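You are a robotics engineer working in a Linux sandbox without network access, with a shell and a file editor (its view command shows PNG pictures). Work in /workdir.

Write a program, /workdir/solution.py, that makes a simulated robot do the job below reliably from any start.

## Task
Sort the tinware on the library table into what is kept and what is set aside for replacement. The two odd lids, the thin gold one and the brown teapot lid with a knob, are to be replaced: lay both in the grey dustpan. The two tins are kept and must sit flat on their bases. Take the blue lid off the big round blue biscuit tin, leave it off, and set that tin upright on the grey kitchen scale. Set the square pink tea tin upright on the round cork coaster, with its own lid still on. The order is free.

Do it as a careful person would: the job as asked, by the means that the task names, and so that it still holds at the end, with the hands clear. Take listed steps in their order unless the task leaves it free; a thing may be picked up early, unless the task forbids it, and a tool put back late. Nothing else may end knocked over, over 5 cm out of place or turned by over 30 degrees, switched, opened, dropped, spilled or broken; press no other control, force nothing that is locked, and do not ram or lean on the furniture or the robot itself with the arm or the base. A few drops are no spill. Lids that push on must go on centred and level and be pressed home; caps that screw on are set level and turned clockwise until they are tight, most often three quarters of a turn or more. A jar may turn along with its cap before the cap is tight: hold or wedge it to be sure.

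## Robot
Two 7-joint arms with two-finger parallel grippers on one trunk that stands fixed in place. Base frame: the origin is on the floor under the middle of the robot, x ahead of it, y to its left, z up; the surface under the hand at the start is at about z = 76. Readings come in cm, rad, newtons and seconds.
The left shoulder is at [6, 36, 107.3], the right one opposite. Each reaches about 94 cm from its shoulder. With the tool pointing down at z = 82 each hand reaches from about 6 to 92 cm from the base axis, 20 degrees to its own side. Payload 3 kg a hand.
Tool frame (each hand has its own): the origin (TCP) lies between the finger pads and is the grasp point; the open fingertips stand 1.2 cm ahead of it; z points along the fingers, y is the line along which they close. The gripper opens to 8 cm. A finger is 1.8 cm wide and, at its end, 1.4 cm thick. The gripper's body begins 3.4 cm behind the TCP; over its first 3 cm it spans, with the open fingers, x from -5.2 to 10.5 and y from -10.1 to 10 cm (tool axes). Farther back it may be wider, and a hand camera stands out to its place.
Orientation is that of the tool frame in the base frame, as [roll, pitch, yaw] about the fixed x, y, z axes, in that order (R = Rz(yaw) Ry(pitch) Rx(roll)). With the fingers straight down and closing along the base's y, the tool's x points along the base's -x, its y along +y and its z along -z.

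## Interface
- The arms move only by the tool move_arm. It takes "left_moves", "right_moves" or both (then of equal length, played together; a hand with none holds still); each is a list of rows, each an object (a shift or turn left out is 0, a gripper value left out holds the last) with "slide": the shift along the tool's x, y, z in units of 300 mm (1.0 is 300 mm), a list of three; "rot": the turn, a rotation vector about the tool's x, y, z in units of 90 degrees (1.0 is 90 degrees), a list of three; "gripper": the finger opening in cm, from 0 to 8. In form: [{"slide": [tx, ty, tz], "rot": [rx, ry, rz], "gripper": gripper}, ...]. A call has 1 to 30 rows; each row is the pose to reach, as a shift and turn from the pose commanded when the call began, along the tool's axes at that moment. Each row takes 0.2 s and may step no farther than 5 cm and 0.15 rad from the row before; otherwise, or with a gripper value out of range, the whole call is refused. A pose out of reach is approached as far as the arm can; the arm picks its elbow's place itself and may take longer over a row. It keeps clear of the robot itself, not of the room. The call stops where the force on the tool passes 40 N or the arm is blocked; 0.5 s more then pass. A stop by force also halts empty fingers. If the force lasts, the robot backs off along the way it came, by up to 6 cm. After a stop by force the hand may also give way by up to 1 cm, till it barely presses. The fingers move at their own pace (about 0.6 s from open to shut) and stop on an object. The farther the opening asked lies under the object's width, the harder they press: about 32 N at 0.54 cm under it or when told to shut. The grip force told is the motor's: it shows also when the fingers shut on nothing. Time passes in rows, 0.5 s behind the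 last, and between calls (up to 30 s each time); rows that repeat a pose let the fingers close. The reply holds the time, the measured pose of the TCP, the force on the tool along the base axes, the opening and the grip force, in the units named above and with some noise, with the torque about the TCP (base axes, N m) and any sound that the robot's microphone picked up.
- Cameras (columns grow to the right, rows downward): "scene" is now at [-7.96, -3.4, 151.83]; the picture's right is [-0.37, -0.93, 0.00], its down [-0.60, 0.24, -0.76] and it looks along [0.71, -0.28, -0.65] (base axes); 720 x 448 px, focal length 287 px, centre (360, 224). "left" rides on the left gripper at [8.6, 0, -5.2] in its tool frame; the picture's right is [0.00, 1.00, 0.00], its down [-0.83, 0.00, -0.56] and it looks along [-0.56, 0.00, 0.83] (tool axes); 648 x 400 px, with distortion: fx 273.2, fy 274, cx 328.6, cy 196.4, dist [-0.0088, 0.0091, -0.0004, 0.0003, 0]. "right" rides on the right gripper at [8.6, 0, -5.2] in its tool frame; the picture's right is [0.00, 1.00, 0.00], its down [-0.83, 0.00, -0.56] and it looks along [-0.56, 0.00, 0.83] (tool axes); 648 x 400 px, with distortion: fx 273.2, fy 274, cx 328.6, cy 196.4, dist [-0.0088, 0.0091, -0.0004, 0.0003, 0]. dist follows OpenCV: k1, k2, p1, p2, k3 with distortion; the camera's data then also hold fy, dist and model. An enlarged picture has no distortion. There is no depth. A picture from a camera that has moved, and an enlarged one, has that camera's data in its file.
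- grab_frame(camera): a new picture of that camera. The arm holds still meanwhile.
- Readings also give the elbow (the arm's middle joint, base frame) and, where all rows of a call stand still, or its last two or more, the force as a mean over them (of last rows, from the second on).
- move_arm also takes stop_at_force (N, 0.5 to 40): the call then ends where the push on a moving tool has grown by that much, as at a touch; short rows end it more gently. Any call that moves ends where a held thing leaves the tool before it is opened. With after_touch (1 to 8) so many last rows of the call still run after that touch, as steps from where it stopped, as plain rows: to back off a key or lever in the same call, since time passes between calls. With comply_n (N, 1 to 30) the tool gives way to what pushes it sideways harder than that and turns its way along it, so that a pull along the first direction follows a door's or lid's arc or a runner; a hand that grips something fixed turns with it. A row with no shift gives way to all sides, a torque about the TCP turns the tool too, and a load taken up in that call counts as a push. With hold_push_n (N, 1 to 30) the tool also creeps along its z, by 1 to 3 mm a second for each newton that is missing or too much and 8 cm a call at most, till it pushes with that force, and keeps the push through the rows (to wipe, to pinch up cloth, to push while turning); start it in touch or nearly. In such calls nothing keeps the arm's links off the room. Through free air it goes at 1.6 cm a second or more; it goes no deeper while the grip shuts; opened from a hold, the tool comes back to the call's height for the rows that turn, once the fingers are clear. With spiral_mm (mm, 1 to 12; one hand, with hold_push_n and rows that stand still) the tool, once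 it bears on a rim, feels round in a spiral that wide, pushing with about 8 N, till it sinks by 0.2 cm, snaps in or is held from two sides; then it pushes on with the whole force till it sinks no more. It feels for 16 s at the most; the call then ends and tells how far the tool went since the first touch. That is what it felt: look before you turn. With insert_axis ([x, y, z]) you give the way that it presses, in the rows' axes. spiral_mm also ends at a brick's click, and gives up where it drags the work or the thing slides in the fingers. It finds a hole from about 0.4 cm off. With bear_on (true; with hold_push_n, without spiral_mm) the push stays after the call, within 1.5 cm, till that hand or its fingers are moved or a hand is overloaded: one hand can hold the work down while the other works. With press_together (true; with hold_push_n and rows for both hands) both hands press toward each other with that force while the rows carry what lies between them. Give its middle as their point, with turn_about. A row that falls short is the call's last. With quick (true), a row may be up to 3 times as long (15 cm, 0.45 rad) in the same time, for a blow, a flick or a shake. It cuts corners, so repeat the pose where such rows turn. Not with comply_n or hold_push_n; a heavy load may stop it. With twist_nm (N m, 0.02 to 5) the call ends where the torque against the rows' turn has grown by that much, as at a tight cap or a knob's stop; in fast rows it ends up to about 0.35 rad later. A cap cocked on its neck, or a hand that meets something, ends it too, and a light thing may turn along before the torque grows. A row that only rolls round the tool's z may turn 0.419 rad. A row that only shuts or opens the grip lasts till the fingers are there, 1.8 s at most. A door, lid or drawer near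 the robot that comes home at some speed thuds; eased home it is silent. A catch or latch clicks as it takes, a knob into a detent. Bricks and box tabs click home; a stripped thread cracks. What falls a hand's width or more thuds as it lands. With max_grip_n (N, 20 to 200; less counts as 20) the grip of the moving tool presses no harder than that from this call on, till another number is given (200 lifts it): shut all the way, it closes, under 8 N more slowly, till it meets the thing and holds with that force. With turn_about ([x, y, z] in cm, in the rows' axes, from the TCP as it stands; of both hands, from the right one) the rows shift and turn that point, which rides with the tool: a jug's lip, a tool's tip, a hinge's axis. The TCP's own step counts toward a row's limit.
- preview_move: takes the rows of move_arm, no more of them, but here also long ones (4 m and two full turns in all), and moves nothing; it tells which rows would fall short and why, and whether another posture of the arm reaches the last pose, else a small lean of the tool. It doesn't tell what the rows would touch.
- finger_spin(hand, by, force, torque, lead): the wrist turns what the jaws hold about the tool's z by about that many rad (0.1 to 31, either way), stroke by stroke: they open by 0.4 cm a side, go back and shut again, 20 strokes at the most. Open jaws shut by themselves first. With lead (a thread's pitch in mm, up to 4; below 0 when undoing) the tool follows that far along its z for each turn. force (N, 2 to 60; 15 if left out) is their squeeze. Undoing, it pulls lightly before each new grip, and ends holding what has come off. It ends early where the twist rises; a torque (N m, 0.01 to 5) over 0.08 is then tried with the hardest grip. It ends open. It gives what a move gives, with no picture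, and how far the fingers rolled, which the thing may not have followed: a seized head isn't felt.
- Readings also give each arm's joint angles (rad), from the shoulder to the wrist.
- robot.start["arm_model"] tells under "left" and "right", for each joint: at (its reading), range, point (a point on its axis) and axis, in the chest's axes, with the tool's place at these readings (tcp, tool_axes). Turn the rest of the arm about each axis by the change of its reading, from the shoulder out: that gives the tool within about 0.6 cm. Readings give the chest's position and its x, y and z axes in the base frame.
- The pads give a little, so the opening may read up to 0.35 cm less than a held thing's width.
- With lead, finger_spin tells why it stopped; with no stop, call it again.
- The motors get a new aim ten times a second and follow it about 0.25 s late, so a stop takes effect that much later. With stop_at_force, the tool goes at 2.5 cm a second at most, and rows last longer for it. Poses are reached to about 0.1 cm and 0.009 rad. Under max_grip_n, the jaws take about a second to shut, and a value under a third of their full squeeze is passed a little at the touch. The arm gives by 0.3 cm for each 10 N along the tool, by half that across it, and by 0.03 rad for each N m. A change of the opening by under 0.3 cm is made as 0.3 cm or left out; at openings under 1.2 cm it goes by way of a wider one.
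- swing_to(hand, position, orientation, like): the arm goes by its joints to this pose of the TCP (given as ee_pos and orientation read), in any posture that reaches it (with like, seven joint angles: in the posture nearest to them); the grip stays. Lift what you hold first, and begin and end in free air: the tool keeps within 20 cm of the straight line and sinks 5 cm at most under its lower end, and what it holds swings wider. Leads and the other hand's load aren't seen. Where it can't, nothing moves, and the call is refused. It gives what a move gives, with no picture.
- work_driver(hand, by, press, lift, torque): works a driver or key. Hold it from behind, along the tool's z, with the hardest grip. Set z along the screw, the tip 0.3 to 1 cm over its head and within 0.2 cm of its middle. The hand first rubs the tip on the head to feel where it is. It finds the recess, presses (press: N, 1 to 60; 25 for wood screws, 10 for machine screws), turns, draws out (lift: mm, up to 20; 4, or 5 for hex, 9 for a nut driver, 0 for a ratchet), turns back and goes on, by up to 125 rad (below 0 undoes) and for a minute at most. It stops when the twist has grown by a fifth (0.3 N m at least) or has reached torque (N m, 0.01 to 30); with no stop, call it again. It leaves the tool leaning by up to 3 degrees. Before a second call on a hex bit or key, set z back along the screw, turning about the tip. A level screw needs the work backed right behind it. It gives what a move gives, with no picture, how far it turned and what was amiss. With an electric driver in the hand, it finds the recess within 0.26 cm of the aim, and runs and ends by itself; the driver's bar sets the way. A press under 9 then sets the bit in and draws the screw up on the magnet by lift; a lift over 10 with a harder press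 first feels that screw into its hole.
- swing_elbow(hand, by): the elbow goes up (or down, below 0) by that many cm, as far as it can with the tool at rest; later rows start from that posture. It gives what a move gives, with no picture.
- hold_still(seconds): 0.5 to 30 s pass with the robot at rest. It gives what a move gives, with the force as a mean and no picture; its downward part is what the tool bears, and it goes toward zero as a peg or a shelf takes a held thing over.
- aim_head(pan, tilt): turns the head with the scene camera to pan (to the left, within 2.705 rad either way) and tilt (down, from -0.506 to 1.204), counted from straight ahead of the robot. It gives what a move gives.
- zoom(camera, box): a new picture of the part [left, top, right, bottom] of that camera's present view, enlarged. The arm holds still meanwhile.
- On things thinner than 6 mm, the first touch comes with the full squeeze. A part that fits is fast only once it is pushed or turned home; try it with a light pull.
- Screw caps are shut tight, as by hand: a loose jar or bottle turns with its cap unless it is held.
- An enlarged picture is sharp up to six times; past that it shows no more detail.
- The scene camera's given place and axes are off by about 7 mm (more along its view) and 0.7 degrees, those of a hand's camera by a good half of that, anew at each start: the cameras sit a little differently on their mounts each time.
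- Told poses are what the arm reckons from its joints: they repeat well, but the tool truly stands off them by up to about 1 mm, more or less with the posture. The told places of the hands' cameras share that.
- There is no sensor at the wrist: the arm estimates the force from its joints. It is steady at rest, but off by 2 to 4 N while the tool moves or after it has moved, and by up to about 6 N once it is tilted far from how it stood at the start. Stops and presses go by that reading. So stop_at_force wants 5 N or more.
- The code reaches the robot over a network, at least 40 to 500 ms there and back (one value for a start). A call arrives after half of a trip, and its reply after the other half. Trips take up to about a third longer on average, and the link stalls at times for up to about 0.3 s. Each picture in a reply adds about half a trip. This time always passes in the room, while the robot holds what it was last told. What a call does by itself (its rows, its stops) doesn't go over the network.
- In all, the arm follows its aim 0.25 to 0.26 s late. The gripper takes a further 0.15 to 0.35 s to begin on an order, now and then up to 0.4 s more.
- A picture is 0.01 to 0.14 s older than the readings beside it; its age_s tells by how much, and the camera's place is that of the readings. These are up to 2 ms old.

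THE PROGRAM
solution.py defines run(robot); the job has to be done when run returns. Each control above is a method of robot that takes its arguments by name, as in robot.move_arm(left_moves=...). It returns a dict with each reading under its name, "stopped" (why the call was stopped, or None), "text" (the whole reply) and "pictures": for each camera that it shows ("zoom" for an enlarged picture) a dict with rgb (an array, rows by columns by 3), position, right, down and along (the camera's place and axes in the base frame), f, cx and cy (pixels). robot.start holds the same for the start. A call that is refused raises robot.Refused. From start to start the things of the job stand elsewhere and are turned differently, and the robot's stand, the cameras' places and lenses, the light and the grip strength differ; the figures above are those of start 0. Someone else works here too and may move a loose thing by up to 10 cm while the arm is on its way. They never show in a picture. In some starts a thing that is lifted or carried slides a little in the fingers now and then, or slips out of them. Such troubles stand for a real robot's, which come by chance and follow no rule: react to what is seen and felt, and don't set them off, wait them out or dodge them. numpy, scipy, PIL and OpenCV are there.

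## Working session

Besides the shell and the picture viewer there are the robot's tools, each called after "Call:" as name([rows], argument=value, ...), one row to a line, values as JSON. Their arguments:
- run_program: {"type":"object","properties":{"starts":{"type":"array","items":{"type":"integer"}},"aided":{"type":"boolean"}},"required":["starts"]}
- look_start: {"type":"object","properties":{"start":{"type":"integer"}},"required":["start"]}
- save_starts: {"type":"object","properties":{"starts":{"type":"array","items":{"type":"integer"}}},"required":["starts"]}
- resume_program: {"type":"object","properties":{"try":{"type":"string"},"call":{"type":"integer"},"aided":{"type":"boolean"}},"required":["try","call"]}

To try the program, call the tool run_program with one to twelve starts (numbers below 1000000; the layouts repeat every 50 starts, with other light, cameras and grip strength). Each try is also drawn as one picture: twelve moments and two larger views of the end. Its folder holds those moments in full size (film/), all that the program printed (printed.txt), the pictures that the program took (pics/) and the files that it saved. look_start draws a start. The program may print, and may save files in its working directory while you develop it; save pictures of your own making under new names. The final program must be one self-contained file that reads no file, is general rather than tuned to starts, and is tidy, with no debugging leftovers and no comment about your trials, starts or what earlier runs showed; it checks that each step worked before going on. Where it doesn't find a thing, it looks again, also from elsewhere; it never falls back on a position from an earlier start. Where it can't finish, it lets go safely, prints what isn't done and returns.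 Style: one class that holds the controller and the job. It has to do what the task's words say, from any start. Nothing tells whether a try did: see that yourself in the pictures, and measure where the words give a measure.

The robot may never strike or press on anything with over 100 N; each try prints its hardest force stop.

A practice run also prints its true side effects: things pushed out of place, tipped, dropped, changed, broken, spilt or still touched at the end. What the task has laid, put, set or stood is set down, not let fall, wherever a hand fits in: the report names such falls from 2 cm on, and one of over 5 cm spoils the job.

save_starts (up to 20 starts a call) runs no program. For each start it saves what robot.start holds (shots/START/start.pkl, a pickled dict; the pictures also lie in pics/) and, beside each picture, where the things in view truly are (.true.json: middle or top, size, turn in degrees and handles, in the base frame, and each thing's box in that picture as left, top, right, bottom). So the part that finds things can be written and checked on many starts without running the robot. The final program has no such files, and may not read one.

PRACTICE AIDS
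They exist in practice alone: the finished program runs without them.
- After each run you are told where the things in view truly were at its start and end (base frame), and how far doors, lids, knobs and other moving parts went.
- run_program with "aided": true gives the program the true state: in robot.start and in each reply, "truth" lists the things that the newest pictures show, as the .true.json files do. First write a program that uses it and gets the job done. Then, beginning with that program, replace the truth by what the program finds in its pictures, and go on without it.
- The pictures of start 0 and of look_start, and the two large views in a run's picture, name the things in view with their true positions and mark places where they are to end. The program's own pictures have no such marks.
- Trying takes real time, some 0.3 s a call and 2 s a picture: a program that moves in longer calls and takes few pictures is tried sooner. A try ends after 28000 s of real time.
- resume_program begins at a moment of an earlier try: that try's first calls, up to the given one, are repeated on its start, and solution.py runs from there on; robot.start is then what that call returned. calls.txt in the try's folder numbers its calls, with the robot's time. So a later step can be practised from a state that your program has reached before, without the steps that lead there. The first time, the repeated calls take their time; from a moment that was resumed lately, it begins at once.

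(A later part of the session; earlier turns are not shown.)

```bash
cd /workdir && wc -l dev/main.py && sed -n 1,330p dev/main.py
```

```text
891 dev/main.py
"""Sort the tinware: the odd lids into the dustpan, the tins onto the scale and the coaster.

Lengths are in cm and angles in rad.  A hand's pose is (x, y, z, yaw, tilt), with the fingers
straight down at tilt 0.  A thing's pose is (x, y, z of its foot, yaw, lean about x, lean about y).
"""
import itertools

import cv2
import numpy as np
from scipy import ndimage
from scipy.optimize import least_squares
from scipy.spatial.transform import Rotation

POT, GOLD, COVER = "teapot lid", "gold lid", "blue lid"
TIN, TEA = "biscuit tin", "tea tin"
PAN, SCALE, COASTER = "dustpan", "scale", "coaster"

# What is moved, in the order of work, and what it is put on.
JOB = {GOLD: PAN, POT: PAN, COVER: None, TIN: SCALE, TEA: COASTER}
TRIES = 6

TABLE = 76.0
CRUISE = 102.0
HANDS = {"left": 1, "right": -1}
CAMERAS = ("scene", "left", "right")
UP = np.array([0.0, 0.0, 1.0, 0.0, 0.0])
GRID = np.stack(np.meshgrid(np.arange(10.0, 111), np.arange(-75.0, 76), indexing="ij"), -1)

# A tone is (greyness, pinkness, brightness) in log colour, counted from the table's wood.
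TONE_AXES = np.float32([[-0.65, 0.76, 0], [-0.11, -1.41, 1], [0.76, 0.65, 0]])
COLOURS = {
    "wood": ((-0.4, -0.1, -3.0), (0.45, 0.1, 0.5)),
    "brown": ((-0.3, -0.08, -1.3), (0.4, 0.1, 0.0)),
    "gold": ((-0.1, -0.5, -1.0), (0.55, -0.13, 1.5)),
    "blue": ((0.95, -0.1, -2.0), (1.8, 0.4, 1.0)),
    "pink": ((0.1, 0.35, -1.5), (0.9, 0.9, 1.5)),
    "cork": ((0.08, -0.14, 0.2), (0.45, -0.01, 1.2)),
    "grey": ((0.58, -0.08, -0.05), (0.9, 0.09, 0.9)),
    "black": ((0.45, -0.12, -3.0), (1.1, 0.15, -0.05)),
}

# The level outlines of each thing: half length, half width, corner radius, middle, colour within.
OUTLINES = {
    TEA: [(3.75, 3.75, 1.5, (0, 0, 11.5), "pink"), (3.67, 3.67, 1.45, (0, 0, 0.1), None)],
    TIN: [(9.7, 9.7, 9.7, (0, 0, 8.37), None), (9.76, 9.76, 9.76, (0, 0, 0.15), None)],
    COVER: [(10, 10, 10, (0, 0, 1.35), "blue"), (1, 1, 1, (0, 0, 3.0), None)],
    PAN: [(7.75, 12.1, 0.1, (0.9, 0, 0.3), "grey"), (2.15, 12.1, 0.1, (11, 0, 0.25), "black"),
          (6.5, 1.1, 1.1, (-14.3, 0, 5.1), "grey"), (10.8, 12.3, 0.1, (2.55, 0, 0.1), None)],
    SCALE: [(10.9, 8.45, 1.8, (-1.8, 0, 1.75), "grey"), (1.2, 3, 0.1, (-10.3, 0, 1.8), None),
            (0.9, 0.9, 0.9, (-10.3, -5.5, 1.9), None)],
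    GOLD: [(4.35, 4.35, 4.35, (0, 0, 0.85), "gold")],
    POT: [(4.3, 4.3, 4.3, (0, 0, 0.9), "brown")],
    COASTER: [(5, 5, 5, (0, 0, 0.55), "cork")],
}
# Radius and height of the things that count as round obstacles.
SIZES = {POT: (4.3, 4.0), GOLD: (4.4, 1.2), COVER: (10.1, 1.8), TIN: (9.8, 8.5), TEA: (5.2, 11.6),
         COASTER: (5.0, 0.6)}
# The turn after which a thing that is not round looks the same again.
PERIODS = {TEA: np.pi / 2, PAN: 2 * np.pi, SCALE: 2 * np.pi}
# What a thing can rest on: the base, the half size of its top and the height that it gives.
BASES = {POT: [(PAN, 11, 0.35), (COASTER, 4, 0.6)],
         GOLD: [(PAN, 11, 0.35), (COASTER, 4, 0.6), (TEA, 3.5, 11.55), (COVER, 9, 1.45)],
         COVER: [(TIN, 9, 7.9), (TIN, 1.5, 7.1)], TIN: [(SCALE, 8, 1.8)], TEA: [(COASTER, 4, 0.6)]}
HIDDEN_BY = {POT: (TEA, TIN), COVER: (GOLD, TEA), TIN: (TEA,), PAN: (GOLD, POT, TEA),
             SCALE: (TIN, TEA, PAN), COASTER: (TEA, TIN)}

# Each grasp: where the fingers may be, seen from the thing's foot along the hand's heading; the
# opening on the way in; the widths that tell of a good hold; and how far the thing can slide down
# in it.  A gold lid that lies on its rim has no wall to pinch, and is taken across a chord.
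GRASPS = {
    GOLD: [dict(offsets=[(0, 4.35, 1.4), (0, -4.35, 1.4)], opening=2.4, widths=(-0.1, 0.7), slack=0.8),
           dict(offsets=[(3.3, 0, 1.4), (-3.3, 0, 1.4)], opening=8.0, widths=(5.5, 7.85), slack=0)],
    POT: [dict(offsets=[(0, 0, 3.6)], opening=5.0, widths=(1.4, 2.3), slack=0)],
    COVER: [dict(offsets=[(0, 0, 3.2)], opening=5.0, widths=(1.5, 2.4), slack=0)],
    TIN: [dict(offsets=[(0, 9.47, 6.2), (0, -9.47, 6.2)], opening=3.2, widths=(0.12, 1.2), slack=3.5)],
    TEA: [dict(offsets=[(0, 0, 8.7)], opening=8.0, widths=(6.9, 7.7), slack=2.0)],
}
# How high each thing is carried over whatever lies under it.
CLEARANCES = {GOLD: 1.2, POT: 1.2, COVER: 2.2, TIN: 3.0, TEA: 0.9}
# The tea tin's lid is wider than the jaws open, so they slide in under it from this far aside.
SLIDE = 6.4
# Points on the underside of the gripper's body and of its camera, in the tool frame.
GRIPPER_BODY = ([(x, y, -3.4) for x in range(-4, 5, 2) for y in range(-10, 11, 2)]
                + [(x, y, -3.4) for x in (6.5, 8.5, 10.5) for y in (-2, 0, 2)])


class TinwareSorter:
    """The controller of the arms and cameras, and the job that is done with them."""

    def __init__(self, robot):
        self.robot = robot
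        self.reading = robot.start
        self.aim = {hand: np.zeros(5) for hand in HANDS}
        self.aim = {hand: self.sensed(hand) for hand in HANDS}
        self.mounts = {camera: np.zeros(6) for camera in CAMERAS}
        self.wood = {}
        self.overview = None
        self.at = {}
        self.missing = set()
        self.set_down = set()
        self.tried = {name: [] for name in JOB}
        self.clutter = np.full(GRID.shape[:2], TABLE)
        self.void = np.zeros(GRID.shape[:2], bool)
        self.random = np.random.default_rng(0)

    # ------------------------------------------------------------------ geometry

    @staticmethod
    def way(angle):
        return np.stack([np.cos(angle), np.sin(angle)], -1)

    @staticmethod
    def wrap(angle, period=2 * np.pi):
        return (angle + period / 2) % period - period / 2

    @staticmethod
    def tool_axes(pose):
        return Rotation.from_euler("ZY", pose[3:]).as_matrix() * [-1, 1, -1]

    @staticmethod
    def thing_axes(pose):
        lean = Rotation.from_rotvec(pose[..., [4, 5, 5]] * [1, 1, 0])
        return (lean * Rotation.from_rotvec(pose[..., 3:4] * [0, 0, 1])).as_matrix()

    @staticmethod
    def turned(vectors, yaw):
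        cos, sin = np.cos(yaw), np.sin(yaw)
        return vectors @ np.array([[cos, sin, 0], [-sin, cos, 0], [0, 0, 1]])

    def local(self, name, xy):
        """Places on the table, along and across the named thing from its middle."""
        pose = self.at[name]
        return (xy - pose[:2]) @ self.way(pose[3]), (xy - pose[:2]) @ self.way(pose[3] + np.pi / 2)

    def apart(self, one, other):
        if one not in self.at or other not in self.at:
            return np.inf
        return np.linalg.norm(self.at[one][:2] - self.at[other][:2])

    def rest_height(self, name, xy):
        height = np.full(xy.shape[:-1], TABLE)
        for base, half, rise in BASES.get(name, ()):
            if base in self.at:
                on = np.abs(self.local(base, xy)).max(0) < half
                height = np.where(on, self.at[base][2] + rise, height)
        return height

    def ring(self, outline, density=1):
        """Evenly spread points of an outline, about its middle, and their outward normals."""
        length, width, corner = outline[:3]
        out = self.way(np.arange(0.5, 129) * np.pi / 64)
        line = np.sign(out) * [length - corner, width - corner] + corner * out
        run = np.r_[0, np.cumsum(np.linalg.norm(np.diff(line, axis=0), axis=1))]
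        marks = np.linspace(0, run[-1], 4 * density * int(1.7 * run[-1] ** 0.5), endpoint=False) + 0.3
        before, after = (np.c_[np.interp(at, run, line[:, 0]), np.interp(at, run, line[:, 1]), 0 * at]
                         for at in (marks - 0.05, marks + 0.05))
        return (before + after) / 2, np.cross(after - before, [0, 0, 10])

    def solid(self, name, margin):
        """Points whose hull holds the named thing."""
        rings = [(self.ring(outline), outline[3]) for outline in OUTLINES[name]]
        top = np.vstack([points + margin * out + middle for (points, out), middle in rings])
        if name == PAN:
            top = np.vstack([top[top[:, 0] > -8]] + [[x, y * (12.3 + margin), 5.5]
                                                     for x in (-8 - margin, -3) for y in (-1, 1)])
        points = np.vstack([top + [0, 0, margin], top * [1, 1, 0]])
        return self.at[name][:3] + points @ self.thing_axes(self.at[name]).T

    # ------------------------------------------------------------------ arms

    def sensed(self, hand):
        axes = Rotation.from_euler("xyz", self.reading[hand + "_orientation"]).as_matrix()
        yaw = self.aim[hand][3] + self.wrap(np.arctan2(-axes[0, 1], axes[1, 1]) - self.aim[hand][3])
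        tilt = np.arctan2(-axes[:2, 2] @ self.way(yaw), -axes[2, 2])
        return np.r_[self.reading[hand + "_ee_pos"], yaw, tilt]

    def order(self, control, **arguments):
        """Give the arms an order and keep its readings; tell whether it was taken."""
        try:
            self.reading = control(**arguments)
        except self.robot.Refused:
            return False
        return True

    def row(self, hand, pose):
        axes = self.tool_axes(self.aim[hand])
        turn = Rotation.from_matrix(axes.T @ self.tool_axes(pose)).as_rotvec()
        return {"slide": ((pose[:3] - self.aim[hand][:3]) @ axes / 30).tolist(),
                "rot": (turn / (np.pi / 2)).tolist()}

    def move(self, hand, *path, pace=4.0, sink=4.0, guard=None):
        """Go straight from pose to pose, `pace` cm a row; tell whether the last was reached."""
        steps = [self.aim[hand]]
        for pose in path:
            leg = pose - steps[-1]
            rows = max(np.linalg.norm(leg[:3]) / pace, -leg[2] / sink, np.linalg.norm(leg[3:]) / 0.13)
            steps.extend(np.linspace(steps[-1], pose, int(rows) + 2)[1:])
        limit = {"stop_at_force": guard} if guard else {}
        for first in range(1, len(steps), 30):
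            part = steps[first:first + 30]
            rows = [self.row(hand, pose) for pose in part]
            if not self.order(self.robot.move_arm, **{hand + "_moves": rows}, **limit):
                return False
            self.aim[hand] = part[-1].copy()
            miss = self.sensed(hand) - part[-1]
            if self.reading["stopped"] or np.linalg.norm(miss[:3]) > 0.6 or np.abs(miss[3:]).max() > 0.04:
                self.aim[hand] += miss
                return False
            self.aim[hand] += 0.1 * miss
        return True

    def touch(self, hand, height, spread):
        """Feel down for something expected near `height`; tell how far above that it was met."""
        def down_to(z):
            return np.r_[self.aim[hand][:2], min(z, self.aim[hand][2]), self.aim[hand][3:]]

        if self.move(hand, down_to(height + spread), pace=0.3, guard=6):
            self.move(hand, down_to(height - spread), pace=0.1, guard=5)
        if self.aim[hand][2] > height + spread / 2:
            self.move(hand, down_to(height - spread), pace=0.1, guard=6)
        return self.aim[hand][2] - height

    def grip(self, hand, opening):
        self.order(self.robot.move_arm, **{hand + "_moves": [{"gripper": opening}] * 2})

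    def stretch(self, hand, pose):
        """How far the wrist is from the shoulder, and how far the hand is twisted on the arm."""
        fingers = self.tool_axes(pose)[:, 2]
        flange = pose[:3] - [6, 36 * HANDS[hand], 107.3] - 20.7 * fingers
        out = flange - fingers * (flange @ fingers)
        return (np.linalg.norm(flange - 8.8 * out / np.linalg.norm(out)),
                abs(pose[3] - np.arctan2(flange[1], flange[0])))

    def strain(self, hand, pose):
        """A cost that grows towards the limits of the arm, and steeply beyond them."""
        reach, twist = self.stretch(hand, pose)
        return (0.3 * max(0, reach - 65, 28 - reach) + 30 * max(0, reach - 70.8, 23.5 - reach)
                + 0.3 * twist + 100 * max(0, twist - 1.9))

    def within_reach(self, hand, pose):
        """The pose, shifted towards the shoulder or away from it till the arm has room."""
        pose = np.array(pose, float)
        out = pose[:2] - [6, 36 * HANDS[hand]]
        for _ in range(80):
            reach = self.stretch(hand, pose)[0]
            if 24 < reach < 70.3:
                break
            pose[:2] += (0.25 if reach < 40 else -0.25) * out / np.linalg.norm(out)
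        return pose

    def travel(self, hand, pose):
        """Go to a pose in free air by way of a height that clears everything on the table."""
        here, pose = self.aim[hand], np.array(pose, float)
        corners = [here, here + max(0, CRUISE - here[2]) * UP, pose + max(0, CRUISE - pose[2]) * UP, pose]
        path = [self.within_reach(hand, step) for start, end in zip(corners, corners[1:])
                for step in np.linspace(start, end, int(np.linalg.norm(end - start) / 7.5) + 2)[1:]]
        return self.move(hand, *path, sink=3.0)

    def park(self, hand):
        """Put the hand aside, out of the head's view and of the other arm's way."""
        pose = np.array([38.0, 62.0 * HANDS[hand], 110.0, 0.3 * HANDS[hand], 0.0])
        if np.linalg.norm(self.aim[hand] - pose) < 1 or self.travel(hand, pose):
            return
        here = self.aim[hand]
        ahead = self.within_reach(hand, here + np.r_[6, 0, max(2, 94 - here[2]), 0, 0])
        if not (self.move(hand, ahead, pace=1, guard=10) and self.travel(hand, pose)):
            orientation = Rotation.from_matrix(self.tool_axes(pose)).as_euler("xyz")
            if self.order(self.robot.swing_to, hand=hand, position=pose[:3].tolist(),
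                          orientation=orientation.tolist()):
                self.aim[hand] = pose
            self.aim[hand] = self.sensed(hand)

    # ------------------------------------------------------------------ cameras

    def develop(self, camera, shot):
        """Make a view of a picture: its lens, its place, its tones and the pixels that count."""
        lens = np.array([[shot["f"], 0, shot["cx"] - 0.5], [0, shot.get("fy", shot["f"]), shot["cy"] - 0.5],
                         [0, 0, 1]])
        rgb = np.asarray(shot["rgb"], np.float32)
        if shot.get("dist") is not None:
            rgb = cv2.undistort(rgb, lens, np.array(shot["dist"], float))
        clear = np.pad(np.ones(np.subtract(rgb.shape[:2], 6), np.uint8), 3)
        view = {"camera": camera, "lens": lens, "clear": clear, "edges": {},
                "eye": np.array(shot["position"], float),
                "axes": np.array([shot["right"], shot["down"], shot["along"]], float)}
        if camera in HANDS:
            pose, half = self.sensed(camera), self.reading[camera + "_width"] / 2
            for side in (-1, 1):
                finger = [(x, side * (half + y), z) for x in (-1.2, 1.2)
                          for y, z in ((-0.25, 1.5), (1.7, 1.5), (-0.25, -1.2), (1, -3.4), (4, -3.4))]
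                self.paint(view, clear, pose[:3] + finger @ self.tool_axes(pose).T, 0)
        colour = np.log(rgb + 4)
        if camera not in self.wood:
            table, seen = self.sample(view, colour, self.raised(GRID[20:75, 35:125], TABLE))
            self.wood[camera] = np.median(table[seen & (table[..., 0] - table[..., 2] > 0.5)], 0)
        view["tone"] = cv2.GaussianBlur((colour - self.wood[camera]) @ TONE_AXES, (0, 0), 1.0)
        return view

    def hand_view(self, hand):
        return self.develop(hand, self.robot.grab_frame(camera=hand)["pictures"][hand])

    def head_views(self):
        """Two enlarged views that cover the left and the right part of the table."""
        views = []
        for side in (1, -1):
            corners = [(x, side * y, z) for x, z in ((18, TABLE), (102, TABLE + 12)) for y in (-10, 62)]
            pixels = np.clip(self.project(self.overview, np.array(corners, float)), 0,
                             self.overview["clear"].shape[::-1])
            box = [int(edge) for edge in (*pixels.min(0), *pixels.max(0))]
            views.append(self.develop("scene", self.robot.zoom(camera="scene", box=box)["pictures"]["zoom"]))
        return views

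    @staticmethod
    def raised(xy, height):
        return np.concatenate([xy, np.full_like(xy[..., :1], height)], -1)

    def placed(self, view):
        """The camera's true place and axes: the told ones, corrected for its mount."""
        mount = self.mounts[view["camera"]]
        turn = cv2.Rodrigues(np.radians(mount[3:]))[0]
        return view["eye"] + mount[:3] @ view["axes"], turn @ view["axes"]

    def project(self, view, points):
        eye, axes = self.placed(view)
        rays = (points - eye) @ (view["lens"] @ axes).T
        return np.clip(rays[..., :2] / np.maximum(rays[..., 2:], 1e-3), -9999, 9999).astype(np.float32)

    def sample(self, view, image, points):
        """The image's values at a two-dimensional array of points, and whether each is in sight."""
        pixels = self.project(view, points)
```

```bash
cd /workdir && sed -n 330,620p dev/main.py
```

```text
        pixels = self.project(view, points)
        return (cv2.remap(image, pixels, None, cv2.INTER_LINEAR),
                cv2.remap(view["clear"], pixels, None, cv2.INTER_NEAREST) > 0)

    def paint(self, view, image, points, value):
        eye, axes = self.placed(view)
        points = points[(points - eye) @ axes[2] > 1]
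        if len(points) > 2:
            cv2.fillConvexPoly(image, cv2.convexHull(self.project(view, points).astype(np.int32)), value)

    def calibrate(self):
        """Find how the cameras sit on their mounts, from the wood's grain seen from many sides."""
        self.robot.aim_head(pan=0.0, tilt=0.82)
        views = []
        for hand in HANDS:
            self.park(hand)
        for hand, side in HANDS.items():
            for height, yaw, tilt in ((112, 0.0, 0.3), (104, -1.2, 0.0), (104, 1.2, 0.0)):
                self.travel(hand, [48, 6 * side, height, yaw - 0.6 * side, tilt])
                views.append(self.hand_view(hand))
            self.park(hand)
        self.overview = self.develop("scene", self.robot.grab_frame(camera="scene")["pictures"]["scene"])
        views += self.head_views()
        for _ in range(2):
            self.fit_mounts(self.grain_matches(views))

    def grain_matches(self, views):
        """For each pair of views, the rays of both towards the same patches of grain."""
        half, wide = 18, 48
        ground = self.raised(np.stack(np.meshgrid(np.arange(20, 95, 0.15), np.arange(-50, 50, 0.15),
                                                  indexing="ij"), -1), TABLE)
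        maps = []
        for view in views:
            tone, seen = self.sample(view, view["tone"], ground)
            seen &= cv2.inRange(tone, *COLOURS["wood"]) > 0
            grain = tone[..., 2] - cv2.GaussianBlur(tone[..., 2], (0, 0), 5)
            grain /= np.sqrt(cv2.GaussianBlur(grain * grain, (0, 0), 10) + 1e-4)
            maps.append((view, grain * seen, cv2.blur(np.float32(seen), (2 * half, 2 * half)) > 0.97))
        matches = []
        for (one, grain, bare), (other, other_grain, other_bare) in itertools.combinations(maps, 2):
            found = []
            for i, j in np.argwhere((bare & other_bare)[wide:-wide:24, wide:-wide:24]) * 24 + wide:
                likeness = cv2.matchTemplate(other_grain[i - wide:i + wide, j - wide:j + wide],
                                             grain[i - half:i + half, j - half:j + half], cv2.TM_CCOEFF_NORMED)
                _, best, _, (dj, di) = cv2.minMaxLoc(likeness)
                if best > 0.6:
                    found.append((ground[i, j], ground[i + di + half - wide, j + dj + half - wide]))
            if found:
                matches.append([(view, (points - self.placed(view)[0]) @ self.placed(view)[1].T)
                                for view, points in zip((one, other), np.swapaxes(found, 0, 1))])
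        return matches

    def fit_mounts(self, matches):
        def landing(view, rays):
            eye, axes = self.placed(view)
            rays = rays @ axes
            return eye[:2] + rays[:, :2] * (TABLE - eye[2]) / rays[:, 2:]

        def gaps(mounts):
            self.mounts = dict(zip(CAMERAS, mounts.reshape(3, 6)))
            return np.concatenate([0.2 * mounts] + [(landing(*one) - landing(*other)).ravel()
                                                    for one, other in matches])

        mounts = np.concatenate([self.mounts[camera] for camera in CAMERAS])
        for loss, scale in (("soft_l1", 0.3), ("cauchy", 0.1)):
            mounts = least_squares(gaps, mounts, loss=loss, f_scale=scale, max_nfev=15).x
        self.mounts = dict(zip(CAMERAS, mounts.reshape(3, 6)))

    # ------------------------------------------------------------------ finding things

    def prepared(self, name, view):
        """The view with the thing's colours marked and with what may hide it left out."""
        clear = view["clear"].copy()
        for other in HIDDEN_BY.get(name, ()):
            if other in self.at and other not in self.missing:
                self.paint(view, clear, self.solid(other, 0.4), 0)
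        marks = {colour: cv2.inRange(view["tone"], *COLOURS[colour]) / np.float32(255)
                 for *_, colour in OUTLINES[name] if colour}
        return dict(view, clear=clear, **marks)

    @staticmethod
    def edges(view, blur):
        """The direction, as a doubled angle, and the strength of the edges round each pixel."""
        level = int(np.clip(2 * np.log2(blur), 0, 6))
        if level not in view["edges"]:
            blur = 2 ** (level / 2)
            tone = view["tone"] * np.float32([1.5, 1.5, 1])
            gx, gy = cv2.Sobel(tone, -1, 1, 0, scale=1 / 8), cv2.Sobel(tone, -1, 0, 1, scale=1 / 8)
            energy = np.dstack([part.sum(-1) for part in (gx * gx - gy * gy, 2 * gx * gy, gx * gx + gy * gy)])
            energy = blur * cv2.GaussianBlur(energy, (0, 0), blur)
            view["edges"][level] = energy / (np.sqrt(energy[..., 2:]) + 1e-6)
        return view["edges"][level]

    def match(self, name, views, poses, slack, faint=0.012, doubt=1.0):
        """For each pose: how well edges follow the outlines, and how well the colours agree.

        Edges weaker than `faint` count less, and `doubt` is the weight of the parts out of sight.
        """
        axes = self.thing_axes(poses).transpose(0, 2, 1)
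        fit = count = agree = probes = 0
        for outline in OUTLINES[name]:
            points, out = self.ring(outline, 3 if views[0]["camera"] in HANDS else 1)
            middle = poses[:, None, :3] + [outline[3]] @ axes
            points, out, along = middle + points @ axes, out @ axes, np.cross([0, 0, 0.05], out) @ axes
            edge = sights = due = 0
            for view in views:
                back = self.placed(view)[0] - points
                facing = ((back * out).sum(-1) > 0.03 * back[..., 2]) | (outline[3][2] > 0.22)
                blur = slack * view["lens"][0, 0] / np.linalg.norm(back.mean((0, 1)))
                field, seen = self.sample(view, self.edges(view, blur), points)
                u, v = np.moveaxis(self.project(view, points + along) - self.project(view, points), -1, 0)
                aligned = (field[..., 0] * (v * v - u * u) - field[..., 1] * 2 * u * v) / (u * u + v * v + 1e-9)
                edge += (seen & facing) * aligned / (field[..., 2] + faint)
                sights += seen & facing
                due |= facing
                for share in (0.5, 0.88) if outline[4] else ():
                    marks, seen = self.sample(view, view[outline[4]], middle + share * (points[:, ::2] - middle))
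                    agree += (marks * seen).sum(1)
                    probes += seen.sum(1)
            weights = due * np.where(sights, 1, doubt)
            fit += (weights * np.where(sights, edge / np.maximum(sights, 1), 0.15)).sum(1)
            count += weights.sum(1)
        return fit / count, np.minimum((agree + 2.1) / (probes + 3) / 0.7, 1)

    def score(self, name, views, poses, slack=0.15, doubt=1.0):
        edges, colours = self.match(name, views, np.atleast_2d(poses), slack, doubt=doubt)
        return edges * colours

    def shows(self, name, view, pose):
        """Whether a close view, which may take in only a part of the thing, bears out its pose."""
        return self.score(name, [view], pose, doubt=0.1)[0] > 0.3

    def polish(self, name, views, pose, step, free=False):
        """Lay the outlines onto the edges near a pose; if `free`, in height and lean as well."""
        size = OUTLINES[name][0][1]
        spread = 0.7 * np.array([1, 1, free, (name in PERIODS) / size, free / size, free / size])
        while step > 0.03:
            poses = pose + step * spread * self.random.standard_normal((200, 6))
            fit = self.match(name, views, poses, 0.4 * step, 0.012 if step > 0.25 else 0.08)[0]
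            pose = poses[np.argsort(-fit)[:12]].mean(0)
            step *= 0.8
        return pose

    def scan(self, name, views, middle, span):
        """The likeliest poses of a thing that rests within `span` of a place on the table."""
        length, width, _, centre, colour = OUTLINES[name][0]
        step = 1.6 if name in (PAN, SCALE) else 1.0 if name in (TIN, COVER) else 0.7
        line = np.arange(-span, span + step / 2, step)
        xy = np.stack(np.meshgrid(line, line), -1).reshape(-1, 2) + middle
        xy = xy[(xy[:, 0] > 18) & (xy[:, 0] < 102) & (np.abs(xy[:, 1]) < 62)]
        poses = np.c_[xy, self.rest_height(name, xy), np.zeros((len(xy), 3))]
        if name in PERIODS:
            probes = self.raised(0.7 * min(length, width) * self.way(np.arange(12) * np.pi / 6), centre[2])
            share = np.max([np.prod(self.sample(view, view[colour], poses[:, None, :3] + probes), 0).mean(1)
                            for view in views], 0)
            turns = np.outer(np.arange(0, PERIODS[name], np.pi / 18), np.eye(6)[3])
            poses = (poses[np.argsort(-share)[:500], None] + turns).reshape(-1, 6)
        scores = np.concatenate([self.score(name, views, poses[first:first + 3000], 0.6 * step)
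                                 for first in range(0, len(poses), 3000)])
        likeliest = []
        for _ in range(3):
            pose = poses[scores.argmax()]
            likeliest.append(self.polish(name, views, pose, step))
            near = np.linalg.norm(poses[:, :2] - pose[:2], axis=1) < 2.5
            scores[near & (np.cos(poses[:, 3] - pose[3]) > 0)] = -1
        return likeliest

    def find(self, name, views, middle, span):
        """Look for a thing and note its pose; a fainter match will do where it is expected."""
        views = [self.prepared(name, view) for view in views]
        poses = self.scan(name, views, middle, span)
        known = self.at.get(name)
        if known is not None:
            poses.append(self.polish(name, views, known, 0.5))
        scores = [self.score(name, views, pose)[0] for pose in poses]
        stayed = known is not None and scores[-1] > 0.3 and np.linalg.norm(poses[-1][:2] - known[:2]) < 1.5
        best = -1 if stayed and scores[-1] > max(scores) - 0.1 else np.argmax(scores)
        if scores[best] > (0.6 if name == SCALE else 0.5):
            self.at[name] = poses[best]
        elif not stayed:
            return False
        self.missing.discard(name)
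        return True

    def search(self, name):
        """Look with a hand's camera where the thing was last, and then all over the table."""
        spots = [np.array([x, y]) for x in (66.0, 40.0) for y in (0.0, -32.0, 32.0)]
        for spot in ([self.at[name][:2]] if name in self.at else []) + spots:
            hand = "left" if spot[1] > -5 else "right"
            out = spot - [6, 36 * HANDS[hand]]
            yaw = np.arctan2(out[1], out[0])
            self.travel(hand, np.r_[spot - 4 * self.way(yaw), CRUISE + 3, yaw, 0])
            view = self.hand_view(hand)
            self.park(hand)
            if self.find(name, [view], spot, 24):
                return

    def survey(self):
        """Find every thing anew, and map whatever else stands on the table."""
        for hand in HANDS:
            self.park(hand)
        views = self.head_views()
        lost = set(self.missing)
        for name in OUTLINES:
            if not self.find(name, views, (60, 0), 62):
                self.missing.add(name)
        for name in OUTLINES:
            if name in self.missing - lost and not self.covered(name):
                self.search(name)
        self.missing -= {name for name in self.missing if self.covered(name)}
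        self.map_clutter(views)

    def covered(self, name):
        """Whether the thing is a base that lies hidden under what was set on it."""
        return any(JOB[load] == name and load in self.set_down and self.apart(load, name) < 3
                   for load in (TIN, TEA))

    # ------------------------------------------------------------------ planning

    def map_clutter(self, views):
        """Over each place, the height up to which no view shows bare wood or a known thing."""
        masks = []
        for view in views:
            bare = cv2.medianBlur(cv2.inRange(view["tone"], *COLOURS["wood"]), 5)
            for name in set(self.at) - self.missing:
                self.paint(view, bare, self.solid(name, 1.0), 255)
            _, labels, stats, _ = cv2.connectedComponentsWithStats(bare)
            masks.append(np.uint8((bare > 0) & (stats[labels, cv2.CC_STAT_AREA] > 2500)))
        self.clutter = np.full(GRID.shape[:2], TABLE)
        filled = True
        for height in range(26):
            sights = [self.sample(view, mask, self.raised(GRID, TABLE + height))
                      for view, mask in zip(views, masks)]
            filled &= ~np.any([seen & (bare > 0) for bare, seen in sights], 0)
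            self.clutter += filled
        # In front of the table there is no wood either, but nothing stands there.
        self.void = (self.clutter > TABLE) & (GRID[..., 0] < 33)
        self.clutter[self.void] = TABLE

    def relief(self, without):
        """The height of whatever stands at each place, but for the named thing."""
        heights = self.clutter.copy()
        for name in set(self.at) - self.missing - {without}:
            along, across = self.local(name, GRID)
            across, radius = np.abs(across), np.hypot(along, across)
            if name == PAN:
                wall = np.where((along < -7) | (across > 11.3), np.interp(along, [-3, 13.5], [5.2, 0.8]), 0.4)
                top = np.maximum(wall * ((along > -9) & (along < 13.5) & (across < 12.5)),
                                 6.8 * ((along > -21) & (along < -8) & (across < 1.8)))
            elif name == SCALE:
                top = 2.0 * ((np.abs(along + 1.8) < 11.5) & (across < 9))
            else:
                top = SIZES[name][1] * (radius <= SIZES[name][0])
            if name == COVER:
                top[radius < 1.3] = 3.4
            heights = np.where(top > 0, np.maximum(heights, self.at[name][2] + top), heights)
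        return heights

    @staticmethod
    def widened(heights, radius):
        line = np.arange(-int(radius), int(radius) + 1)
        return cv2.dilate(heights, np.uint8(np.hypot(*np.meshgrid(line, line)) <= radius))

    @staticmethod
    def under(heights, points):
        return ndimage.map_coordinates(heights, (points[:, :2] - GRID[0, 0]).T, order=0, mode="nearest")

    def headroom(self, heights, pose, opening):
        tips = [(x, side * (opening / 2 + 1.4), 0.3) for x in (-0.9, 0.9) for side in (-1, 1)]
        points = pose[:3] + (GRIPPER_BODY + tips) @ self.tool_axes(pose).T
        return (points[:, 2] - self.under(heights, points)).min()

    def holding(self, plan, foot, yaw):
        """The hand's pose when it holds a thing whose foot is at the given place."""
        return np.r_[foot[:3] + self.turned(plan["offset"], yaw), yaw, plan["tilt"]]

    def aside(self, pose, side):
        return pose + np.r_[side * SLIDE * self.way(pose[3]), 0, 0, 0]

    def goals(self, name):
        """The places where the thing's foot may be set down, the best first."""
        if name == COVER:
            room = ndimage.distance_transform_edt((self.relief(COVER) <= TABLE) & ~self.void)
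            wish = self.at[TIN][:2] + [-6, 24]
            cost = np.linalg.norm(GRID - wish, axis=-1) + 10 * np.maximum(0, 13 - room)
            cost += 100 * (np.linalg.norm(GRID - self.at[TIN][:2], axis=-1) < 22)
            return [np.r_[GRID[np.unravel_index(cost.argmin(), cost.shape)], TABLE]]
        # The tin keeps clear of the tare button, and the lids lie side by side.
        places = {TEA: [(0, 0, 0.6)], TIN: [(0.3, 0.5, 1.8), (-1.0, 1.7, 1.8)]}.get(
            name, [(0.5, 5, 0.35), (0.5, -5, 0.35), (3.5, 6.5, 0.35), (3.5, -6.5, 0.35)])
        base = self.at[JOB[name]]
```

```bash
cd /workdir && sed -n 620,900p dev/main.py
```

```text
        base = self.at[JOB[name]]
        goals = [base[:3] + self.turned(place, base[3]) for place in places]
        other = {POT: GOLD, GOLD: POT}.get(name)
        if other in self.at:
            gaps = [min(9.3, np.linalg.norm(goal[:2] - self.at[other][:2])) for goal in goals]
            goals = [goal for goal, gap in zip(goals, gaps) if gap == max(gaps)]
        return goals

    def plans(self, name):
        """Ways to take the thing and to set it down, each with its cost."""
        thing, heights = self.at[name], self.relief(name)
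        near, wide = self.widened(heights, 1), self.widened(heights, 3)
        floor = self.widened(heights, SIZES[name][0] - 0.5)

        def cost(plan, pose):
            crowding = sum(weight * max(0, 0.3 - self.headroom(tops, pose, plan["opening"]))
                           for tops, weight in ((near, 20), (wide, 0.5)))
            return crowding + max(self.strain(plan["hand"], pose), self.strain(plan["hand"], pose + 4 * UP))

        def access(plan, pose):
            if name != TEA:
                return 2 * cost(plan, pose), 0
            return min((cost(plan, pose) + cost(plan, self.aside(pose, side)) + side / 4, side) for side in (-1, 1))

        ends = np.arange(-12, 12) * np.pi / 12
        starts = self.wrap(thing[3], np.pi / 2) + np.arange(-2, 3) * np.pi / 2 if name == TEA else ends
        tilts = (0, -0.4, 0.4) if name == POT else (0,)
        plans = []
        for (kind, grasp), hand, tilt in itertools.product(enumerate(GRASPS[name]), HANDS, tilts):
            for offset in grasp["offsets"] + np.array([0, 0, abs(tilt) / 2]):
                plan = dict(grasp, kind=kind, hand=hand, tilt=tilt, offset=offset, depth=offset[2])
                poses = [self.holding(plan, thing, yaw) for yaw in starts]
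                takes = np.array([access(plan, pose) for pose in poses])
                if name == GOLD and self.apart(GOLD, COVER) < 10:
                    # A finger that came down on the overhanging side would tip the lid.
                    takes[:, 0] += [10 * max(0, np.linalg.norm(pose[:2] - self.at[COVER][:2]) - 8.8) for pose in poses]
                for rank, goal in enumerate(self.goals(name)):
                    leaves = [access(plan, self.holding(plan, goal, yaw)) for yaw in ends]
                    taken = 100 * max(0, self.under(floor, goal[None])[0] - goal[2] - 0.3)
                    plans += [dict(plan, goal=goal, start=start, end=end, entry=take[1], exit=leave[1],
                                   cost=take[0] + leave[0] + taken + 0.8 * abs(end - start) + 8 * abs(tilt)
                                   + 6 * kind + rank)
                              for start, take in zip(starts, takes) for end, leave in zip(ends, leaves)]
        return plans

    def choose(self, name):
        """The cheapest plan that the arm can follow and that differs from those tried, or None."""
        failed = list(self.tried[name])

        def cost(plan):
            return plan["cost"] + sum(4 + (plan["hand"] == old["hand"]) * (1 + 2 * (abs(plan["start"] - old["start"]) < 0.4)
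                                                                         + 2 * (abs(plan["end"] - old["end"]) < 0.4))
                                      for old in failed if old["kind"] == plan["kind"] or name != GOLD)

        plans = self.plans(name)
        for _ in range(12):
            plan = min(plans, key=cost)
            if self.feasible(name, plan):
                return plan
            failed.append(plan)
        return None

    def feasible(self, name, plan):
        hand = plan["hand"]
        take = self.holding(plan, self.at[name], plan["start"])
        leave = self.holding(plan, plan["goal"], plan["end"])
        entry, exit_ = self.aside(take, plan["entry"]), self.aside(leave, plan["exit"])
        above = [self.within_reach(hand, np.r_[pose[:2], CRUISE, pose[3:]])
                 for pose in ((self.aim[hand] + entry) / 2, entry, (take + leave) / 2, exit_)]
        rows = [self.row(hand, pose) for pose in (*above[:2], entry, take, above[2] - 12 * UP, leave, exit_, above[3])]
        try:
            return "short" not in self.robot.preview_move(**{hand + "_moves": rows})["text"]
        except self.robot.Refused:
            return False

    def route(self, name, plan):
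        """Poses that carry the thing to its goal as low as the things on the way allow."""
        hand, heights, clearance = plan["hand"], self.relief(name), GRASPS[name]["clearance"]
        floor, walls = self.widened(heights, SIZES[name][0] + 1.2), self.widened(heights, 1.5)
        here = self.aim[hand]
        start = here[:3] - self.turned(plan["offset"], here[3])
        line = (plan["goal"] - start)[:2]
        length = np.linalg.norm(line)
        routes = []
        for bend in (0, -6, 6, -12, 12, -20, 20):
            share = np.linspace(0, 1, int((length + 2 * abs(bend)) / 2) + 3)
            xy = start[:2] + np.outer(share, line)
            xy += np.outer(bend * np.sin(np.pi * share), [-line[1], line[0]]) / max(length, 1)
            feet = np.c_[xy, self.under(floor, xy) + clearance]
            feet[[0, -1], 2] = start[2], plan["goal"][2] + clearance
            poses = np.array([self.holding(plan, foot, here[3] + part * (plan["end"] - here[3]))
                              for foot, part in zip(feet, share)])
            poses[1:-1, 2] += [max(0, 1 - self.headroom(walls, pose, 0)) for pose in poses[1:-1]]
            gaps = np.abs(np.subtract.outer(*[np.arange(len(share))] * 2))
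            poses[:, 2] = (poses[:, 2] - 2.0 * np.maximum(0, gaps - 1)).max(1)
            cost = (poses[:, 2] - plan["offset"][2] - TABLE + 1).sum() + 50 * np.maximum(0, 28 - xy[:, 0]).sum()
            routes.append((cost + sum(max(0, self.strain(hand, pose) - 3) for pose in poses), poses))
        return min(routes, key=lambda route: route[0])[1]

    # ------------------------------------------------------------------ handling

    def approach(self, name, plan):
        """Come down on the thing, looking twice; tell whether the fingers are round it."""
        hand, planned = plan["hand"], self.at[name].copy()

        def grasp_pose():
            thing = self.at[name]
            yaw = plan["start"] + (self.wrap(thing[3] - plan["start"], np.pi / 2) if name == TEA else 0)
            lean = (self.thing_axes(thing * [1, 1, 1, 0, 1, 1]) - np.eye(3)) @ self.turned(plan["offset"], yaw)
            return self.holding(plan, thing[:3] + lean, yaw)

        self.grip(hand, GRASPS[name]["opening"])
        if not self.travel(hand, grasp_pose() + 14 * UP):
            return False
        views = [self.prepared(name, self.hand_view(hand))]
        if not self.find(name, views, planned[:2], 12) or np.linalg.norm(self.at[name][:2] - planned[:2]) > 1.5:
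            return False
        if not self.move(hand, self.aside(grasp_pose(), plan["entry"]) + 6 * UP, pace=2):
            return False
        views.append(self.prepared(name, self.hand_view(hand)))
        level = self.polish(name, views, self.at[name], 0.4)
        leaning = self.polish(name, views, level, 0.8, free=True)
        askew = abs(leaning[2] - level[2]) > 0.9 or np.hypot(*leaning[4:]) > 0.15
        better = self.score(name, views, leaning)[0] > self.score(name, views, level)[0] + 0.1
        self.at[name] = leaning if askew and better else level
        if not all(self.shows(name, view, self.at[name]) for view in views):
            return False
        pose = grasp_pose()
        entry = self.aside(pose, plan["entry"])
        if not self.move(hand, np.r_[entry[:2], self.aim[hand][2], entry[3:]], pace=1):
            return False
        if name in (GOLD, COVER):
            # These are shallow to take, so the fingertips feel for their tops.
            down = abs(self.touch(hand, pose[2], 0.9)) < 0.8 and self.move(hand, self.aim[hand] + 0.12 * UP)
        else:
            down = self.move(hand, entry, pace=0.4, guard=7)
        if not down or not self.shows(name, self.prepared(name, self.hand_view(hand)), self.at[name]):
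            return False
        return name != TEA or self.move(hand, pose, pace=0.4, guard=7)

    def gripping(self, name, hand):
        least, most = GRASPS[name]["widths"]
        return least < self.reading[hand + "_width"] < most and "left the tool" not in (self.reading["stopped"] or "")

    def in_hand(self, name, plan):
        """Tell whether the thing is held, and note in the plan how far it has slid in the fingers."""
        hand, grasp = plan["hand"], GRASPS[name]
        if not self.gripping(name, hand):
            return False
        here = self.sensed(hand)
        if grasp["slack"]:
            across, down = (axis.ravel() for axis in np.meshgrid(np.arange(-2.5, 2.55, 0.1),
                                                                 np.arange(-0.3, grasp["slack"], 0.1)))
            side = np.sign(plan["offset"][1]) * np.sqrt(np.abs(grasp["radius"] ** 2 - across ** 2))
            offsets = np.c_[across, side, grasp["height"] + down]
            poses = np.r_[here[:4], 0, 0] - np.pad(self.turned(offsets, here[3]), ((0, 0), (0, 3)))
            view = self.prepared(name, self.hand_view(hand))
            change = np.linalg.norm(offsets - plan["offset"], axis=1)
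            best = (self.score(name, [view], poses, 0.1, 0.1) - 0.02 * change).argmax()
            if self.shows(name, view, poses[best]):
                plan["offset"] = offsets[best]
            elif name == GOLD:
                return False
        self.at[name] = np.r_[here[:3] - self.turned(plan["offset"], here[3]), here[3], 0, 0]
        return True

    def carry(self, name, plan):
        """Bring the held thing over its goal, checking the hold on the way; tell whether it got there."""
        hand, depth, pace = plan["hand"], plan["offset"][2], GRASPS[name]["pace"]
        if np.linalg.norm(self.at[name][:2] - plan["goal"][:2]) < 2.5:
            return True
        poses = self.route(name, plan)
        for leg in np.array_split(poses, int(len(poses) / (4 * pace)) + 1):
            sag = max(0, plan["offset"][2] - depth)
            if name == TIN:
                # The tin droops when it slides or when it spreads the fingers.
                sag = 1.5 * sag + max(0, 11 * (self.reading[hand + "_width"] - 0.35))
            if not (self.move(hand, *(leg + sag * UP), pace=pace, sink=1.0) and self.in_hand(name, plan)):
                return False
        return True

    def lower(self, name, plan):
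        """Bring the held thing down onto its goal; tell whether it rests there."""
        hand = plan["hand"]
        pose = self.holding(plan, plan["goal"], plan["end"])
        self.move(hand, np.r_[pose[:2], self.aim[hand][2], pose[3:]], pace=0.5, guard=8)
        return np.linalg.norm(self.aim[hand][:2] - pose[:2]) < 1.5 and self.touch(hand, pose[2], 1.3) < 1.5

    def let_go(self, name, plan):
        """Open the fingers and take the hand clear."""
        hand = plan["hand"]
        under_lid = name == TEA and self.reading[hand + "_width"] > 5
        if under_lid or name != TEA:
            self.grip(hand, GRASPS[name]["opening"])
        if under_lid:
            pose = self.aim[hand].copy()
            pose[2] = min(pose[2], self.rest_height(TEA, pose[:2]) + GRASPS[TEA]["height"])
            self.move(hand, pose, pace=0.2, guard=6)
            self.move(hand, self.aside(self.aim[hand], plan["exit"]), pace=0.6)
        self.move(hand, self.aim[hand] + 4.5 * UP, pace=1)

    def deliver(self, name, plan):
        """Carry the held thing to the plan's goal and leave it there; tell whether that worked."""
        if not (self.carry(name, plan) and self.lower(name, plan)):
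            return False
        self.at[name] = np.r_[plan["goal"], plan["end"], 0, 0]
        self.let_go(name, plan)
        return True

    def transfer(self, name):
        """One try at taking a thing to its place; however it goes, the hand ends empty and clear."""
        plan = self.choose(name)
        if plan is None:
            return
        hand = plan["hand"]
        if not self.approach(name, plan):
            if name == TEA and self.aim[hand][2] < self.at[TEA][2] + 12:
                self.move(hand, self.aside(self.aim[hand], plan["entry"]), pace=0.6, guard=10)
            return
        self.set_down.discard(name)
        back = dict(goal=self.at[name][:3].copy(), end=self.aim[hand][3], exit=plan["entry"])
        self.grip(hand, 0)
        if self.gripping(name, hand):
            self.move(hand, self.aim[hand] + GRASPS[name]["lift"] * UP, pace=0.4)
        firm = self.in_hand(name, plan) and plan["offset"][2] < GRASPS[name]["height"] + 1.5
        if firm and self.deliver(name, plan):
            self.set_down.add(name)
            return
        plan = dict(plan, **back)
        if self.in_hand(name, plan) and self.deliver(name, plan):
            return
        if self.in_hand(name, plan):
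            self.touch(hand, self.rest_height(name, self.at[name][:2]) + plan["offset"][2], 1.3)
        self.let_go(name, plan)

    # ------------------------------------------------------------------ the job

    def in_place(self, name):
        if name in self.missing or JOB[name] in self.missing:
            return False
        if name == COVER:
            return self.apart(COVER, TIN) > 19
        along, across = self.local(JOB[name], self.at[name][:2])
        if JOB[name] == PAN:
            return -4 < along < 5.5 and abs(across) < 8
        return np.hypot(along, across) < (1.3 if name == TEA else 3.0)

    def ready(self, name):
        """Whether all that the step needs is found, and nothing lies on the thing."""
        if self.missing & {name, JOB[name] or TIN}:
            return False
        load = {COVER: GOLD, TIN: COVER}.get(name)
        return load not in self.at or self.apart(load, name) > 10

    def run(self):
        tries = dict.fromkeys(JOB, 0)
        self.calibrate()
        while True:
            self.survey()
            steps = [name for name in JOB if tries[name] < TRIES and self.ready(name)
                     and not (name in self.set_down and self.in_place(name))]
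            if not steps:
                break
            tries[steps[0]] += 1
            self.transfer(steps[0])
        undone = [f"the {name} is not " + (f"in its place on the {base}" if base else "off its tin")
                  for name, base in JOB.items() if not self.in_place(name)]
        print("Not done: " + "; ".join(undone) if undone else "The tinware is sorted.")


def run(robot):
    TinwareSorter(robot).run()
```

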